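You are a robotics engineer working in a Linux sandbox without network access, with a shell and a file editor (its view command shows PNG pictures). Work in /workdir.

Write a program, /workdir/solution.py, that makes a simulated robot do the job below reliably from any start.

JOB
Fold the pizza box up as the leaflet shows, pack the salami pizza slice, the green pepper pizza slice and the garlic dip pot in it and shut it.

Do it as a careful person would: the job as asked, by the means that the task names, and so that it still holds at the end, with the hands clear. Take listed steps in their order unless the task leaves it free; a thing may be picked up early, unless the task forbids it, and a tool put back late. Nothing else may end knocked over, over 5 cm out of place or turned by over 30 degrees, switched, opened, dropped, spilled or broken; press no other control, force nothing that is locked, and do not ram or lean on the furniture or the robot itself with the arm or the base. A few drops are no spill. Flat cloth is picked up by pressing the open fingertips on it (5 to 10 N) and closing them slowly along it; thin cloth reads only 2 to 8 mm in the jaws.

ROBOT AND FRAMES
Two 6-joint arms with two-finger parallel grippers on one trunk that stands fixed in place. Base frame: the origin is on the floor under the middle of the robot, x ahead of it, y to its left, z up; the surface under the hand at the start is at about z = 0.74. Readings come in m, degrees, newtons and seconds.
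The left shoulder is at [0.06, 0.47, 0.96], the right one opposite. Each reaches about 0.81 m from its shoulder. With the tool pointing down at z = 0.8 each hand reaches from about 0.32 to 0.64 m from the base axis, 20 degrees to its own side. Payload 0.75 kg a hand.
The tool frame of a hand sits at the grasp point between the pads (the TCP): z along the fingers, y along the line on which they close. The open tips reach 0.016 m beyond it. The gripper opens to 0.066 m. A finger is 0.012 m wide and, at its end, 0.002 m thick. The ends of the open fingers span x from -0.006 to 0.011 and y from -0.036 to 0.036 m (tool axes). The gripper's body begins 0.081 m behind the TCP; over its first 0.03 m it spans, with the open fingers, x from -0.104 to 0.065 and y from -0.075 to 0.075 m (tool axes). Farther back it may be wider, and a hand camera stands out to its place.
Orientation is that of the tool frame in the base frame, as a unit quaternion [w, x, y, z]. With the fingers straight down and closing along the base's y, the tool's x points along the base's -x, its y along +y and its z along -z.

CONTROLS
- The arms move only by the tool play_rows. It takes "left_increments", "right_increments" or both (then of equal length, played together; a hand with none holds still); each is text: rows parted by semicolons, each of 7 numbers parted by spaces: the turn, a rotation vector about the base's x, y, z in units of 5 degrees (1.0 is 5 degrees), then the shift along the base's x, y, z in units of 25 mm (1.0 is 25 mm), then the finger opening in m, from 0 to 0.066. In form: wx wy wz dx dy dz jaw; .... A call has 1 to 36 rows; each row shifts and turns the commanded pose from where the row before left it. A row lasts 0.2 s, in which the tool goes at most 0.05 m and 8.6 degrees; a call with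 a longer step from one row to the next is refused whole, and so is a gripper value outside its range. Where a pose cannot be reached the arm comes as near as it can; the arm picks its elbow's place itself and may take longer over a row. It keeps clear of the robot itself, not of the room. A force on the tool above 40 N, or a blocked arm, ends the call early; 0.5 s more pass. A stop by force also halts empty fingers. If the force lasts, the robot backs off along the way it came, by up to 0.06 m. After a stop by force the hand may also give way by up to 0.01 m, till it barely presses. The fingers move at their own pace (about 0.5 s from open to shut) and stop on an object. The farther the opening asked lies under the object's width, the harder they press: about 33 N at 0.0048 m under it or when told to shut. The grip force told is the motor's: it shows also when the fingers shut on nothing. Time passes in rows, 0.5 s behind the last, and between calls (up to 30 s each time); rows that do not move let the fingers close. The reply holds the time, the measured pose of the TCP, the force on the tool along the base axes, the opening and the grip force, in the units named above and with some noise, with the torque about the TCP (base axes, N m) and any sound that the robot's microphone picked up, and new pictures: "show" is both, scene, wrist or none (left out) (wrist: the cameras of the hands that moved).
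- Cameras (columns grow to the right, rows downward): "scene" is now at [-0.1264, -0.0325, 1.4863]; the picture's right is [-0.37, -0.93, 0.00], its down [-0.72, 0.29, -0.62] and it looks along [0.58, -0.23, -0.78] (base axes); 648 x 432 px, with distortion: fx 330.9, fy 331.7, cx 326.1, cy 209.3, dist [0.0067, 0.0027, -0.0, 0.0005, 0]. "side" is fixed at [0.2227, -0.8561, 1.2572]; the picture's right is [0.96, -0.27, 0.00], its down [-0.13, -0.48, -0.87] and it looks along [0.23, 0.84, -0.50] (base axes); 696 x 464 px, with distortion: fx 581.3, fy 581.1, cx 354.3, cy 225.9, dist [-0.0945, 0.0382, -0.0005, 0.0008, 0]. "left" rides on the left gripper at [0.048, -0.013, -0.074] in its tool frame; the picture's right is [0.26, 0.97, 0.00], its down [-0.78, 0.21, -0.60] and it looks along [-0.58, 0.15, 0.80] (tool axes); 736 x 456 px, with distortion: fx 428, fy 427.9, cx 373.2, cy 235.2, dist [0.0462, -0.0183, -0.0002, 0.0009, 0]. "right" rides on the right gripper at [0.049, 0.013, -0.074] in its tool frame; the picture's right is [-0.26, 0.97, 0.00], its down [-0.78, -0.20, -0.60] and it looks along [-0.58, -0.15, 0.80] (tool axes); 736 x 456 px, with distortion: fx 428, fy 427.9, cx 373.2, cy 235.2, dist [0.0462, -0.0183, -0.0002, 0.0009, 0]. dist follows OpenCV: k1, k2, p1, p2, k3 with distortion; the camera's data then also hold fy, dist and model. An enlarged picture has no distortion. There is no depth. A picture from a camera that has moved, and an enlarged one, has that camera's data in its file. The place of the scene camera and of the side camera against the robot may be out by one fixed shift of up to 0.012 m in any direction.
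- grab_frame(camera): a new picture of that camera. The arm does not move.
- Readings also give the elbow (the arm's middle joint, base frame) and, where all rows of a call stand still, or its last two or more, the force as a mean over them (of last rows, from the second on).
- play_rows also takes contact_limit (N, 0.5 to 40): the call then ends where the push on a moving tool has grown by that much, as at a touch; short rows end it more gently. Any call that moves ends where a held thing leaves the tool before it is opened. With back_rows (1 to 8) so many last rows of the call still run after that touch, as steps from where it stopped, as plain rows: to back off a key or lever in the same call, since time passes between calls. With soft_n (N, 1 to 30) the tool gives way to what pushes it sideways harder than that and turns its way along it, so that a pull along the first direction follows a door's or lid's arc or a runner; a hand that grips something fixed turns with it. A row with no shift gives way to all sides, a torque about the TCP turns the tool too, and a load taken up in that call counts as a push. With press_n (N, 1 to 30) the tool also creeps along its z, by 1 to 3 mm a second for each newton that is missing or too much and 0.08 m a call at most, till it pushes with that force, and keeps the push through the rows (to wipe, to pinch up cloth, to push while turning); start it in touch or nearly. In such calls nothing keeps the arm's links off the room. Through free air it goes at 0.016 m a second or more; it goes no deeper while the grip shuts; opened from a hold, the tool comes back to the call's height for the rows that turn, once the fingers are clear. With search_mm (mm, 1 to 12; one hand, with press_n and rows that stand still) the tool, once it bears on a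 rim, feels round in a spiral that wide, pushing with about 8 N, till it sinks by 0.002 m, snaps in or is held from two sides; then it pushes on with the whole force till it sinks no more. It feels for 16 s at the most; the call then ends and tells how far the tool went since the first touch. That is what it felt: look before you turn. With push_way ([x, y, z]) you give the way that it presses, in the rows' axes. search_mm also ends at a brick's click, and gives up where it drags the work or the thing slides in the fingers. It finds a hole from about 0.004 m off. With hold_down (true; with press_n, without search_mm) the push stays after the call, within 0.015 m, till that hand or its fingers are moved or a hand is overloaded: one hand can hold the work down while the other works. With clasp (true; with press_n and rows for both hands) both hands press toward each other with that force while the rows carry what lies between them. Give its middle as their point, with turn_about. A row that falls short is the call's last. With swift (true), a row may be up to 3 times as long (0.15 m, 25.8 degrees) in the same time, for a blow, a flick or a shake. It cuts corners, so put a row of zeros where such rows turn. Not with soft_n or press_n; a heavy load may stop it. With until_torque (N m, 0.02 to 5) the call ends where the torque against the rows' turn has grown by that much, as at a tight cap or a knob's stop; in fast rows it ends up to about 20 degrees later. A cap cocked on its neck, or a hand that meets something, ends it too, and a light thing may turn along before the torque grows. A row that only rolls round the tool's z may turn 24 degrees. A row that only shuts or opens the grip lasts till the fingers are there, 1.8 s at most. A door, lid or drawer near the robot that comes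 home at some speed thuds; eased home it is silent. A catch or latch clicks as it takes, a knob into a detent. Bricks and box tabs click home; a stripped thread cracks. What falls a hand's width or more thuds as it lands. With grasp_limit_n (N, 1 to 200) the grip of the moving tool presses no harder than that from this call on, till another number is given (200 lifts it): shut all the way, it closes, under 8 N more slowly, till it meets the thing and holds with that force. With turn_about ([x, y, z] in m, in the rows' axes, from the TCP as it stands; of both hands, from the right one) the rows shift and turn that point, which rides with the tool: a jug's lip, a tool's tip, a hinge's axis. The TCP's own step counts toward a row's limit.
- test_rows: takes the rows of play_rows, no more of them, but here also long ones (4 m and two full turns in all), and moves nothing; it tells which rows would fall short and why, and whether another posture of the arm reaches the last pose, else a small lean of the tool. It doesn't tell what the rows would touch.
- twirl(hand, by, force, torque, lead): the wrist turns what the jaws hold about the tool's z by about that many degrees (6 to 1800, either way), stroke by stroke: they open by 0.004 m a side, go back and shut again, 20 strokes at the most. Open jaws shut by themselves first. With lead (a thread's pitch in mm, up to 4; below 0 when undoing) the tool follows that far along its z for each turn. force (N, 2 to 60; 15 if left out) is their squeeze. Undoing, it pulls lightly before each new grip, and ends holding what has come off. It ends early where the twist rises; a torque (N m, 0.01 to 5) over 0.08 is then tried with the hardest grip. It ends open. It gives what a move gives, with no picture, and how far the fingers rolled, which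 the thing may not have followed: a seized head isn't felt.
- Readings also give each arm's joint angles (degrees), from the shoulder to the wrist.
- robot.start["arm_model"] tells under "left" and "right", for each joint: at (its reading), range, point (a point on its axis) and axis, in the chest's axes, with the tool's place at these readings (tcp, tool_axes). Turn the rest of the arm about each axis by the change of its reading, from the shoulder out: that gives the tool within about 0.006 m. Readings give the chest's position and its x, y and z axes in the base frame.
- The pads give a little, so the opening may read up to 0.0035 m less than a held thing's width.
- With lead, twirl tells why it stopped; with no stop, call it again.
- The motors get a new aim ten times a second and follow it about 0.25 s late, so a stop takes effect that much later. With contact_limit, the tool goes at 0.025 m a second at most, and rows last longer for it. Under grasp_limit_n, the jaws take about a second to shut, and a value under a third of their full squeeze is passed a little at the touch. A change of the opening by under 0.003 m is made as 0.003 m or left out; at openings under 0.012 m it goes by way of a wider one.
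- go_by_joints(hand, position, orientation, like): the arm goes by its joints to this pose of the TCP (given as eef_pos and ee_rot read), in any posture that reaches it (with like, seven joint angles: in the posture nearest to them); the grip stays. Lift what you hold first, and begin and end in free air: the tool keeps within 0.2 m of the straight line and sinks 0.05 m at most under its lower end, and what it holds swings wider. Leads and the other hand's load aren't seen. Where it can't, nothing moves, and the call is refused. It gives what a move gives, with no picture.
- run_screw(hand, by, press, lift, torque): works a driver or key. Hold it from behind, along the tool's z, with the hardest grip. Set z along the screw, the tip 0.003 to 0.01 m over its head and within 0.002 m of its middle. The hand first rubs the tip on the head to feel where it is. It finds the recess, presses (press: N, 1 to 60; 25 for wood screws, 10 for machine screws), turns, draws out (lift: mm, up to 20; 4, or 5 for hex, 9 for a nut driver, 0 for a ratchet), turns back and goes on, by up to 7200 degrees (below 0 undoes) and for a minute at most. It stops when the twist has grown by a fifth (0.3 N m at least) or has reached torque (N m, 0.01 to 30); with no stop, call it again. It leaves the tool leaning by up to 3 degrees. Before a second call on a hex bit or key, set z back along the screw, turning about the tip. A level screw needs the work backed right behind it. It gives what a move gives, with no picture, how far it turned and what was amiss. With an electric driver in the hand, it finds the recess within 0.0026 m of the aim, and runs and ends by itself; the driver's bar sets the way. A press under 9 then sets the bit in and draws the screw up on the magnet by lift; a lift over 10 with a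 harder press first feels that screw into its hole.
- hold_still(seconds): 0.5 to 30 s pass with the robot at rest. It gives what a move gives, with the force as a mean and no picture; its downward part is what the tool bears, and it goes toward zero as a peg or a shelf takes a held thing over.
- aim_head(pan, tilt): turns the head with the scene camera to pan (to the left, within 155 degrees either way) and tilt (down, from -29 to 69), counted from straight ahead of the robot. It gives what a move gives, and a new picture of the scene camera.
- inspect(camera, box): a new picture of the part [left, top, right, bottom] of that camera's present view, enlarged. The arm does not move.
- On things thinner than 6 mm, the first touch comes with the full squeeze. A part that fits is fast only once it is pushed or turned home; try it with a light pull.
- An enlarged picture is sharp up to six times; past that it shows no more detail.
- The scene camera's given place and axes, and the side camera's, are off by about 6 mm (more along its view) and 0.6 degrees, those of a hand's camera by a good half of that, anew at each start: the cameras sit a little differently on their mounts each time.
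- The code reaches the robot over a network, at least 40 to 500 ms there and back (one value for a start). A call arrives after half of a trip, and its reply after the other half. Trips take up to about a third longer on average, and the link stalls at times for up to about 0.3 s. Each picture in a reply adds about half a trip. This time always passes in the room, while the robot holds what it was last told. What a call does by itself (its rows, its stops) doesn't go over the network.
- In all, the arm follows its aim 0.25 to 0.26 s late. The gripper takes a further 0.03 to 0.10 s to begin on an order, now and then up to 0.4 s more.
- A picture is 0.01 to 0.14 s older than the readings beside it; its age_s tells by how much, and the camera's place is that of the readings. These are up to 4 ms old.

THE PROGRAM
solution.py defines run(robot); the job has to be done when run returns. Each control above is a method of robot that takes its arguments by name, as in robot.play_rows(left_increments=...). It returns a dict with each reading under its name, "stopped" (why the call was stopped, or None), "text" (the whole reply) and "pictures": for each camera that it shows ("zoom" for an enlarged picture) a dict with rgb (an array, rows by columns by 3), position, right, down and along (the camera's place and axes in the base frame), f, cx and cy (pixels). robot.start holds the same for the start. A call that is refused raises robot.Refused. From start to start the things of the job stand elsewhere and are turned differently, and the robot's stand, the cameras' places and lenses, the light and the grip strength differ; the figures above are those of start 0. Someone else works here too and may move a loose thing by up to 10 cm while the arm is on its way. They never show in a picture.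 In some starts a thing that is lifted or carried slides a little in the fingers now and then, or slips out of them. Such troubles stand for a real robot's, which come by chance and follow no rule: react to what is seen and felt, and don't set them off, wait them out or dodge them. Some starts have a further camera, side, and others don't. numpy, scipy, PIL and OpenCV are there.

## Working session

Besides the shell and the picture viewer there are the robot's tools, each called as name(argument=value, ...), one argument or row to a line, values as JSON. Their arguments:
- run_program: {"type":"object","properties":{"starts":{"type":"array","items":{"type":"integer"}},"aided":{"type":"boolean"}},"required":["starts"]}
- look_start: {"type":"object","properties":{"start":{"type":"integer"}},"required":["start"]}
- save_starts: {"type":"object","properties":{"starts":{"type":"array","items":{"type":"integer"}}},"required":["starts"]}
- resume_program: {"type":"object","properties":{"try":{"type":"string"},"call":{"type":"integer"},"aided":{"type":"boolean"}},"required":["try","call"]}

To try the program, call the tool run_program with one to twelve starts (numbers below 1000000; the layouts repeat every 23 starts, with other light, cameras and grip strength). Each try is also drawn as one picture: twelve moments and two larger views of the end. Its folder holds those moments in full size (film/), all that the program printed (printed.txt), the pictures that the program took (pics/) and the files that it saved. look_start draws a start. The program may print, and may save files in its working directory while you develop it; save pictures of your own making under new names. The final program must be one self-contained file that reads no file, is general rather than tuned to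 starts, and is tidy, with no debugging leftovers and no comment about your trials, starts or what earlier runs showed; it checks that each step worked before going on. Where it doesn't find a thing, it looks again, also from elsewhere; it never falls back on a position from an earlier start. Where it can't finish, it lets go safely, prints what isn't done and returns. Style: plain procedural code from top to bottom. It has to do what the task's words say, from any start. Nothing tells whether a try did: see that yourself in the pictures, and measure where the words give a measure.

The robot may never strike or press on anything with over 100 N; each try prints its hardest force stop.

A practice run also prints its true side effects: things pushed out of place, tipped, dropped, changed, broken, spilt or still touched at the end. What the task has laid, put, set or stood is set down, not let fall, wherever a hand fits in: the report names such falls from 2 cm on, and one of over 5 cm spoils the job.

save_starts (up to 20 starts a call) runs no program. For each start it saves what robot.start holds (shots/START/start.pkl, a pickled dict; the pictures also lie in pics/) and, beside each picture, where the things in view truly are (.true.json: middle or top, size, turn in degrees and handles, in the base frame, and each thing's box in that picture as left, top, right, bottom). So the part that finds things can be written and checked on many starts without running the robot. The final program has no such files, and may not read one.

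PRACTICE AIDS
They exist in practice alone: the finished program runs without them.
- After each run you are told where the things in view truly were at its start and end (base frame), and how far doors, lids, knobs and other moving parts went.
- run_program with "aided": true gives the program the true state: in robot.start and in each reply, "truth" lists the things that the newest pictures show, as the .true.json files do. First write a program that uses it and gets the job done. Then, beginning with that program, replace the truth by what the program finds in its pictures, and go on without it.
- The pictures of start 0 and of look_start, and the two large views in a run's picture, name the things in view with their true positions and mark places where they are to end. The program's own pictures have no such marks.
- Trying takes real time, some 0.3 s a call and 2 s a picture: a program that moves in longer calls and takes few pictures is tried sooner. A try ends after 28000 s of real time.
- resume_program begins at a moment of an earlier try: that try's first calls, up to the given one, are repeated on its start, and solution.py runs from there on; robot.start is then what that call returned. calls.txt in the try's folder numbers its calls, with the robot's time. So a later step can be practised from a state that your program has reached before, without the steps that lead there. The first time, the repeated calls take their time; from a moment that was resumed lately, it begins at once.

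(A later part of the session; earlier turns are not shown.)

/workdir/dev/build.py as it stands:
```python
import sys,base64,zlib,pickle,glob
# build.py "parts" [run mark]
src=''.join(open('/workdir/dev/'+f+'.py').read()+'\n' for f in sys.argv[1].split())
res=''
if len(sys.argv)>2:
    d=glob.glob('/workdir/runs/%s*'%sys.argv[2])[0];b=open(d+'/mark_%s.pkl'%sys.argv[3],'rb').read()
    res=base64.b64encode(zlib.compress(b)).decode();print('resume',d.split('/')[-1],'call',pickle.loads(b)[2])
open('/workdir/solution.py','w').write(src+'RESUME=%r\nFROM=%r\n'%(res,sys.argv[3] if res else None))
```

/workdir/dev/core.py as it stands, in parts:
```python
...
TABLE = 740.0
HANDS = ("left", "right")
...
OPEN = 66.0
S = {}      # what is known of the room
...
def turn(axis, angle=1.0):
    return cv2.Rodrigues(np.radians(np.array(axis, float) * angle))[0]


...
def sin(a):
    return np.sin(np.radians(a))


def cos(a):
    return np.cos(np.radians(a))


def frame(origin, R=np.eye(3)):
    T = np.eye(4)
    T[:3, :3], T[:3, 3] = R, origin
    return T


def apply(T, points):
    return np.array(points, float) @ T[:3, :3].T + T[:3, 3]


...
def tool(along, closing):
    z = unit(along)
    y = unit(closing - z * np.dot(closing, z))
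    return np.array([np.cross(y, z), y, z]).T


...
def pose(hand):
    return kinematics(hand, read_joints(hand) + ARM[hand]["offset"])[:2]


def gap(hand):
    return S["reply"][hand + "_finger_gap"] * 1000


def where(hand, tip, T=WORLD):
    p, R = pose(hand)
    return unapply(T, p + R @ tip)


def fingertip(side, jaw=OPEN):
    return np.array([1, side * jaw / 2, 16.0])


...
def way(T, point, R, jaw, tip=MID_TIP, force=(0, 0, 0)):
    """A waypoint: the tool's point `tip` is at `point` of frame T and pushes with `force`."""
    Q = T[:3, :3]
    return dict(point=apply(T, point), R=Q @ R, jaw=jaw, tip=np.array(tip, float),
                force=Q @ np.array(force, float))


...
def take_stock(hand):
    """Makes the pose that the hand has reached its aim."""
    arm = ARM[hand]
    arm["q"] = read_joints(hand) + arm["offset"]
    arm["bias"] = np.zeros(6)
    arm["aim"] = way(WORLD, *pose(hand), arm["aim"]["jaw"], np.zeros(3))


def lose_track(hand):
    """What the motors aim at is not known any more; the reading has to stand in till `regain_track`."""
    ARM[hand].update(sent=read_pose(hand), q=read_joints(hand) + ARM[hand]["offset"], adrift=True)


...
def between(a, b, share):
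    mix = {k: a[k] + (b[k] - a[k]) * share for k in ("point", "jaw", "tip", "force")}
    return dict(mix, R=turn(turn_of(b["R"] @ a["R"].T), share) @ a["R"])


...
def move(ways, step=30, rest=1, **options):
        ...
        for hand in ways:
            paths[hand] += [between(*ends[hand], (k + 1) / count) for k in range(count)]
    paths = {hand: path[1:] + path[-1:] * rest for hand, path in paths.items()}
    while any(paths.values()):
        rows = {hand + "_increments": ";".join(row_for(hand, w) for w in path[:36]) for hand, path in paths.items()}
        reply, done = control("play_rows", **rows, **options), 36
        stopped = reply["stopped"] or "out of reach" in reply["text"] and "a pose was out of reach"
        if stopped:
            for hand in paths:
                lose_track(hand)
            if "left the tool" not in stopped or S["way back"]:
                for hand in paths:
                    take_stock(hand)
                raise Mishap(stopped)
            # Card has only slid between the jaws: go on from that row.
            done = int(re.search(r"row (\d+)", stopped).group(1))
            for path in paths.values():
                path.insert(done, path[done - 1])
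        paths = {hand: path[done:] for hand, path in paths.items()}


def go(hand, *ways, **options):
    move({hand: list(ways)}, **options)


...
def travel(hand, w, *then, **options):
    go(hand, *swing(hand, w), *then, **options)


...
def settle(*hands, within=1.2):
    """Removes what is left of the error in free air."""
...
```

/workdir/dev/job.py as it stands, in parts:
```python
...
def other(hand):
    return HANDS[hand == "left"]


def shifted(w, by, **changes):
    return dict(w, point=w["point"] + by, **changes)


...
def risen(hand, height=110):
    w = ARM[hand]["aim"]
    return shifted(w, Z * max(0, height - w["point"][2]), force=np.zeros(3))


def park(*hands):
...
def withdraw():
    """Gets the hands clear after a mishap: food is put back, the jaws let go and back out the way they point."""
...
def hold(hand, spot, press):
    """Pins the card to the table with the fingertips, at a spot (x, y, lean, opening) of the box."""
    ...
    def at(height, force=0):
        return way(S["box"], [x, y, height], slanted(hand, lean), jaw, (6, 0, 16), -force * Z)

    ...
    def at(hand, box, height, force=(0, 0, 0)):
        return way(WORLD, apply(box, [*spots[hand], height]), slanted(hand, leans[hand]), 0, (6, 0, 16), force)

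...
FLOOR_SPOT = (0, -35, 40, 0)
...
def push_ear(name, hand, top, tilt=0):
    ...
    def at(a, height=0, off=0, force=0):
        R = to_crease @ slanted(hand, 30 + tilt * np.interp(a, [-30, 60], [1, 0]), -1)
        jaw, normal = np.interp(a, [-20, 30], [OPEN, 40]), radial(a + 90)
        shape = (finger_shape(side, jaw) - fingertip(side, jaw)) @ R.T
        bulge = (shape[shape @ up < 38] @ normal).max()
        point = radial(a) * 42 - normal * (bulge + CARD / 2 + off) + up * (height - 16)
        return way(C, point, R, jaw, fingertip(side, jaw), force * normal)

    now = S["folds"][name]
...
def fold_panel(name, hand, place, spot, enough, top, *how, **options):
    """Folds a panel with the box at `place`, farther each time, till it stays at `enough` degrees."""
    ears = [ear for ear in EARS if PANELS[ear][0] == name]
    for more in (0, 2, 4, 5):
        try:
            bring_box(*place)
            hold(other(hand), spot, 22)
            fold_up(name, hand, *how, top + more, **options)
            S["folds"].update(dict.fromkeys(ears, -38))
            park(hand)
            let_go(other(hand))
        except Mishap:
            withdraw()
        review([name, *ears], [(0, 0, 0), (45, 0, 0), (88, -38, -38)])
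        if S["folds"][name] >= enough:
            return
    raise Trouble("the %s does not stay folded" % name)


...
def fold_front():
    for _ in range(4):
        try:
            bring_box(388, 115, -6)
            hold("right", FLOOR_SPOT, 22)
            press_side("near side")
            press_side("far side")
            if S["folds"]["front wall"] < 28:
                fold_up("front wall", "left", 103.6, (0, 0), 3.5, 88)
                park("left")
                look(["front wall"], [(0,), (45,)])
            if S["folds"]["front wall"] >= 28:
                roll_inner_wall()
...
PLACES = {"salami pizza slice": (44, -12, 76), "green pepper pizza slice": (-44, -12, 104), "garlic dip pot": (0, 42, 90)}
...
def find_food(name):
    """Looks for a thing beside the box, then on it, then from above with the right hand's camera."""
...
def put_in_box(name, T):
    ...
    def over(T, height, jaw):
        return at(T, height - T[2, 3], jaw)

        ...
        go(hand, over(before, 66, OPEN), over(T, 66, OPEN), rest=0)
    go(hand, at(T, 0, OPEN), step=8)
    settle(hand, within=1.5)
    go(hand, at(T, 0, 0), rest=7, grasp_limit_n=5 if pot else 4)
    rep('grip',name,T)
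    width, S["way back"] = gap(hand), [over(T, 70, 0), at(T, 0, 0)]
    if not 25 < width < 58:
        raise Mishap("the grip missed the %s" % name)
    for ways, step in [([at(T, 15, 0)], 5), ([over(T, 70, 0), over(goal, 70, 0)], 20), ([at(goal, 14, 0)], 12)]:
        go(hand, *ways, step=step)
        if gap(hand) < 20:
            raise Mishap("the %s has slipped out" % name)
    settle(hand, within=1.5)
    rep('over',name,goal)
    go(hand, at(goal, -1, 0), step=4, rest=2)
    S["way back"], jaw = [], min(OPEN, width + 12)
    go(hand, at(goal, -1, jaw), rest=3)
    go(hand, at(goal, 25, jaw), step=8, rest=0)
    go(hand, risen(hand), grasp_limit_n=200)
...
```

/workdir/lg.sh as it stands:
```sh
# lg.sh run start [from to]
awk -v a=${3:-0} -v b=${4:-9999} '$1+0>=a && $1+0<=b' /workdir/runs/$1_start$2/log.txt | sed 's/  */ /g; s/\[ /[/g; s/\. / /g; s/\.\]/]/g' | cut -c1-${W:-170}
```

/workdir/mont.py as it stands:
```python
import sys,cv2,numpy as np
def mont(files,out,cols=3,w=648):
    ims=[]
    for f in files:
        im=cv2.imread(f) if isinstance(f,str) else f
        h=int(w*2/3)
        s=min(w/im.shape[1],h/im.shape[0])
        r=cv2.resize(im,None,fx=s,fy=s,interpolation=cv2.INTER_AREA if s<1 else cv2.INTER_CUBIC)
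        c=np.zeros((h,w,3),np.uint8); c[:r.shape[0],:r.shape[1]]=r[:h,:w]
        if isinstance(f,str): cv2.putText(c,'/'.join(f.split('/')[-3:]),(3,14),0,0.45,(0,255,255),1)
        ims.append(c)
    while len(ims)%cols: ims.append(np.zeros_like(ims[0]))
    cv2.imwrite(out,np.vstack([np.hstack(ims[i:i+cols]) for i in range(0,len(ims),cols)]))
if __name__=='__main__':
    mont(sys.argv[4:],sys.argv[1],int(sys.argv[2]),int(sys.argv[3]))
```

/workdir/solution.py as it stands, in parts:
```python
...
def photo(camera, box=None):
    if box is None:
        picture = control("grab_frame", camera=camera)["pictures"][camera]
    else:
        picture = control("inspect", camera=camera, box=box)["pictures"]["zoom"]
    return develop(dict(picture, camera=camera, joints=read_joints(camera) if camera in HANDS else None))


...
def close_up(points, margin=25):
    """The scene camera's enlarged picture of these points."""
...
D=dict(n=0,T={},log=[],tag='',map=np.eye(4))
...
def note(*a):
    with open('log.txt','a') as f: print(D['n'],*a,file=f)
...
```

```bash
cd /workdir/dev; python3 - <<'E'
def rep(a,b,n=1):
    global s
    assert s.count(a)==n,(a,s.count(a))
    s=s.replace(a,b)
s=open('core.py').read()
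rep('''            for hand in paths:
                lose_track(hand)
            if "left the tool" not in stopped or S["way back"]:
                for hand in paths:
                    take_stock(hand)
''','''            hands = HANDS if reply["stopped"] else list(paths)
            for hand in hands:
                lose_track(hand)
            if "left the tool" not in stopped or S["way back"]:
                for hand in hands:
                    take_stock(hand)
''')
open('core.py','w').write(s)
s=open('job.py').read()
rep('''        return way(C, point, R, jaw, fingertip(side, jaw), force * normal)
''','''        w = way(C, point, R, jaw, fingertip(side, jaw), force * normal)
        return shifted(w, Z * max(0, 8 - w["point"][2]))
''')
rep('hold(other(hand), spot, 22)','hold(other(hand), spot, 20)')
rep('hold("right", FLOOR_SPOT, 22)','hold("right", FLOOR_SPOT, 21)')
open('job.py','w').write(s)
rep('''    for ways, step in [([at(T, 15, 0)], 5), ([over(T, 70, 0), over(goal, 70, 0)], 20), ([at(goal, 14, 0)], 12)]:
        go(hand, *ways, step=step)
''','''    for ways, step in [([at(T, 15, 0)], 5), ([over(T, 70, 0)],20)]+[([between(over(T, 70, 0), over(goal, 70, 0),k/8)],20) for k in range(1,9)]+[([at(goal, 14, 0)], 12)]:
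        go(hand, *ways, step=step)
        p,R=pose(hand);photo('right');close_up([p+v for v in((-90,-90,-60),(90,90,60),(-90,90,-60),(90,-90,60))]);t=D['T'][name];note('  in hand',(apply(D['map'],np.array(t['centre'])*1000-Z*TABLE)-p)@R,t['yaw'],t['tilt'],gap(hand),S['reply']['right_gripper_force'],p)
''')
open('jobdiag.py','w').write(s)
E
python3 build.py "core eyes jobdiag hooks" 042_start40 pack_food; sed -i 's/^FROM=.*/&\nSTEPS.pop()/' ../solution.py; tail -3 ../solution.py | cut -c1-80
```

```text
resume 042_start40 call 442
RESUME='eJzNWAlUFEca5phBRFAjAdFEQEVFrgBGVhOkWlGaQCBcIhpZGIYeZnCYGeeQQ4hjXBBMe4Xx
FROM='pack_food'
STEPS.pop()
```

resume_program(
  try="042_start40",
  call=442,
  aided=true,
)

```text
start 40: the program ran to its end; ended at 1181 s after 176 calls; force stops 0; side effects: slice pepper was dropped, not set down; green pepper pizza slice was let fall 6 cm into its place; picture: runs/043_start40/film.png
truly, at the start (base frame, m): pizza box middle [0.473, 0.1, 0.741], turned -174.0 degrees; salami pizza slice middle [0.569, -0.378, 0.762], turned 97.0 degrees; pizza box inside top [0.473, 0.099, 0.743], turned -174.0 degrees; green pepper pizza slice middle [0.486, -0.396, 0.762], turned 106.0 degrees; garlic dip pot middle [0.4, -0.415, 0.763], turned -78.0 degrees; pizza box right back ear middle [0.371, -0.032, 0.741], turned to 0.0 degrees (shut 90.0, open 0.0); pizza box right side middle [0.358, 0.088, 0.741], turned to 0.0 degrees (shut 90.0, open 0.0); pizza box right lid wing middle [0.393, -0.15, 0.741], turned to 0.0 degrees (shut 90.0, open 0.0); pizza box back wall middle [0.486, -0.02, 0.741], turned to -0.0 degrees (shut 90.0, open 0.0); pizza board middle [0.486, -0.396, 0.746], turned -78.0 degrees; pizza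 box lid flap middle [0.51, -0.246, 0.741], turned to 0.0 degrees (shut 90.0, open 0.0); pizza box lid middle [0.498, -0.136, 0.741], turned to 0.0 degrees (shut 90.0, open 0.0); pizza box right front ear middle [0.345, 0.21, 0.741], turned to -0.0 degrees (shut 90.0, open 0.0); pizza box front wall middle [0.46, 0.221, 0.741], turned to -0.0 degrees (shut 90.0, open 0.0); pizza box left back ear middle [0.601, -0.007, 0.741], turned to 0.0 degrees (shut 90.0, open 0.0); pizza box wall top middle [0.457, 0.249, 0.741], turned to -0.0 degrees (shut 90.0, open 0.0)
truly, at the end (base frame, m): pizza box middle [0.351, 0.097, 0.742], turned 173.0 degrees; salami pizza slice middle [0.391, 0.075, 0.753], turned 62.0 degrees; pizza box inside top [0.351, 0.095, 0.743], turned 173.0 degrees; green pepper pizza slice middle [0.432, -0.129, 0.75], turned 94.0 degrees; garlic dip pot middle [0.4, -0.415, 0.763], turned -78.0 degrees; pizza box lid flap middle [0.312, -0.235, 0.761], turned to 74.6 degrees (shut 90.0, open 0.0); pizza board middle [0.486, -0.396, 0.746], turned -78.0 degrees; pizza box wall top middle [0.362, 0.19, 0.791], turned to 88.7 degrees (shut 90.0, open 0.0); pizza box right front ear middle [0.3, 0.197, 0.766], turned to 89.6 degrees (shut 90.0, open 0.0); pizza box front wall middle [0.362, 0.193, 0.766], turned to 89.4 degrees (shut 90.0, open 0.0); pizza box inner wall middle [0.361, 0.186, 0.767], turned to 90.5 degrees (shut 90.0, open 0.0); pizza box left front ear middle [0.423, 0.183, 0.766], turned to 89.6 degrees (shut 90.0, open 0.0); pizza box left lid wing middle [0.407, -0.152, 0.761], turned to 96.4 degrees (shut 90.0, open 0.0); pizza box lid middle [0.323, -0.139, 0.741], turned to 0.0 degrees (shut 90.0, open 0.0); pizza box right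 lid wing middle [0.237, -0.132, 0.761], turned to 90.4 degrees (shut 90.0, open 0.0); pizza box right side middle [0.26, 0.108, 0.766], turned to 90.0 degrees (shut 90.0, open 0.0)
truly, parts that move: pizza box right back ear turns from 90 (shut) to 0 (open) degrees: 0 at the start, -64.3 to 170.4 on the way, 89.8 at the end; pizza box right side turns from 90 (shut) to 0 (open) degrees: 0 at the start, 0 to 157.4 on the way, 90 at the end; pizza box right lid wing turns from 90 (shut) to 0 (open) degrees: 0 at the start, 0 to 165.2 on the way, 90.4 at the end; pizza box back wall turns from 90 (shut) to 0 (open) degrees: -0 at the start, -0.4 to 0.6 on the way, -0.1 at the end; pizza box lid flap turns from 90 (shut) to 0 (open) degrees: 0 at the start, 0 to 134.6 on the way, 74.6 at the end; pizza box lid turns from 90 (shut) to 0 (open) degrees: 0 at the start, 0 to 0.2 on the way, 0 at the end; pizza box right front ear turns from 90 (shut) to 0 (open) degrees: -0 at the start, -64.4 to 158.9 on the way, 89.6 at the end; pizza box front wall turns from 90 (shut) to 0 (open) degrees: -0 at the start, -0 to 90.6 on the way, 89.4 at the end
TROUBLE the green pepper pizza slice was not found
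```

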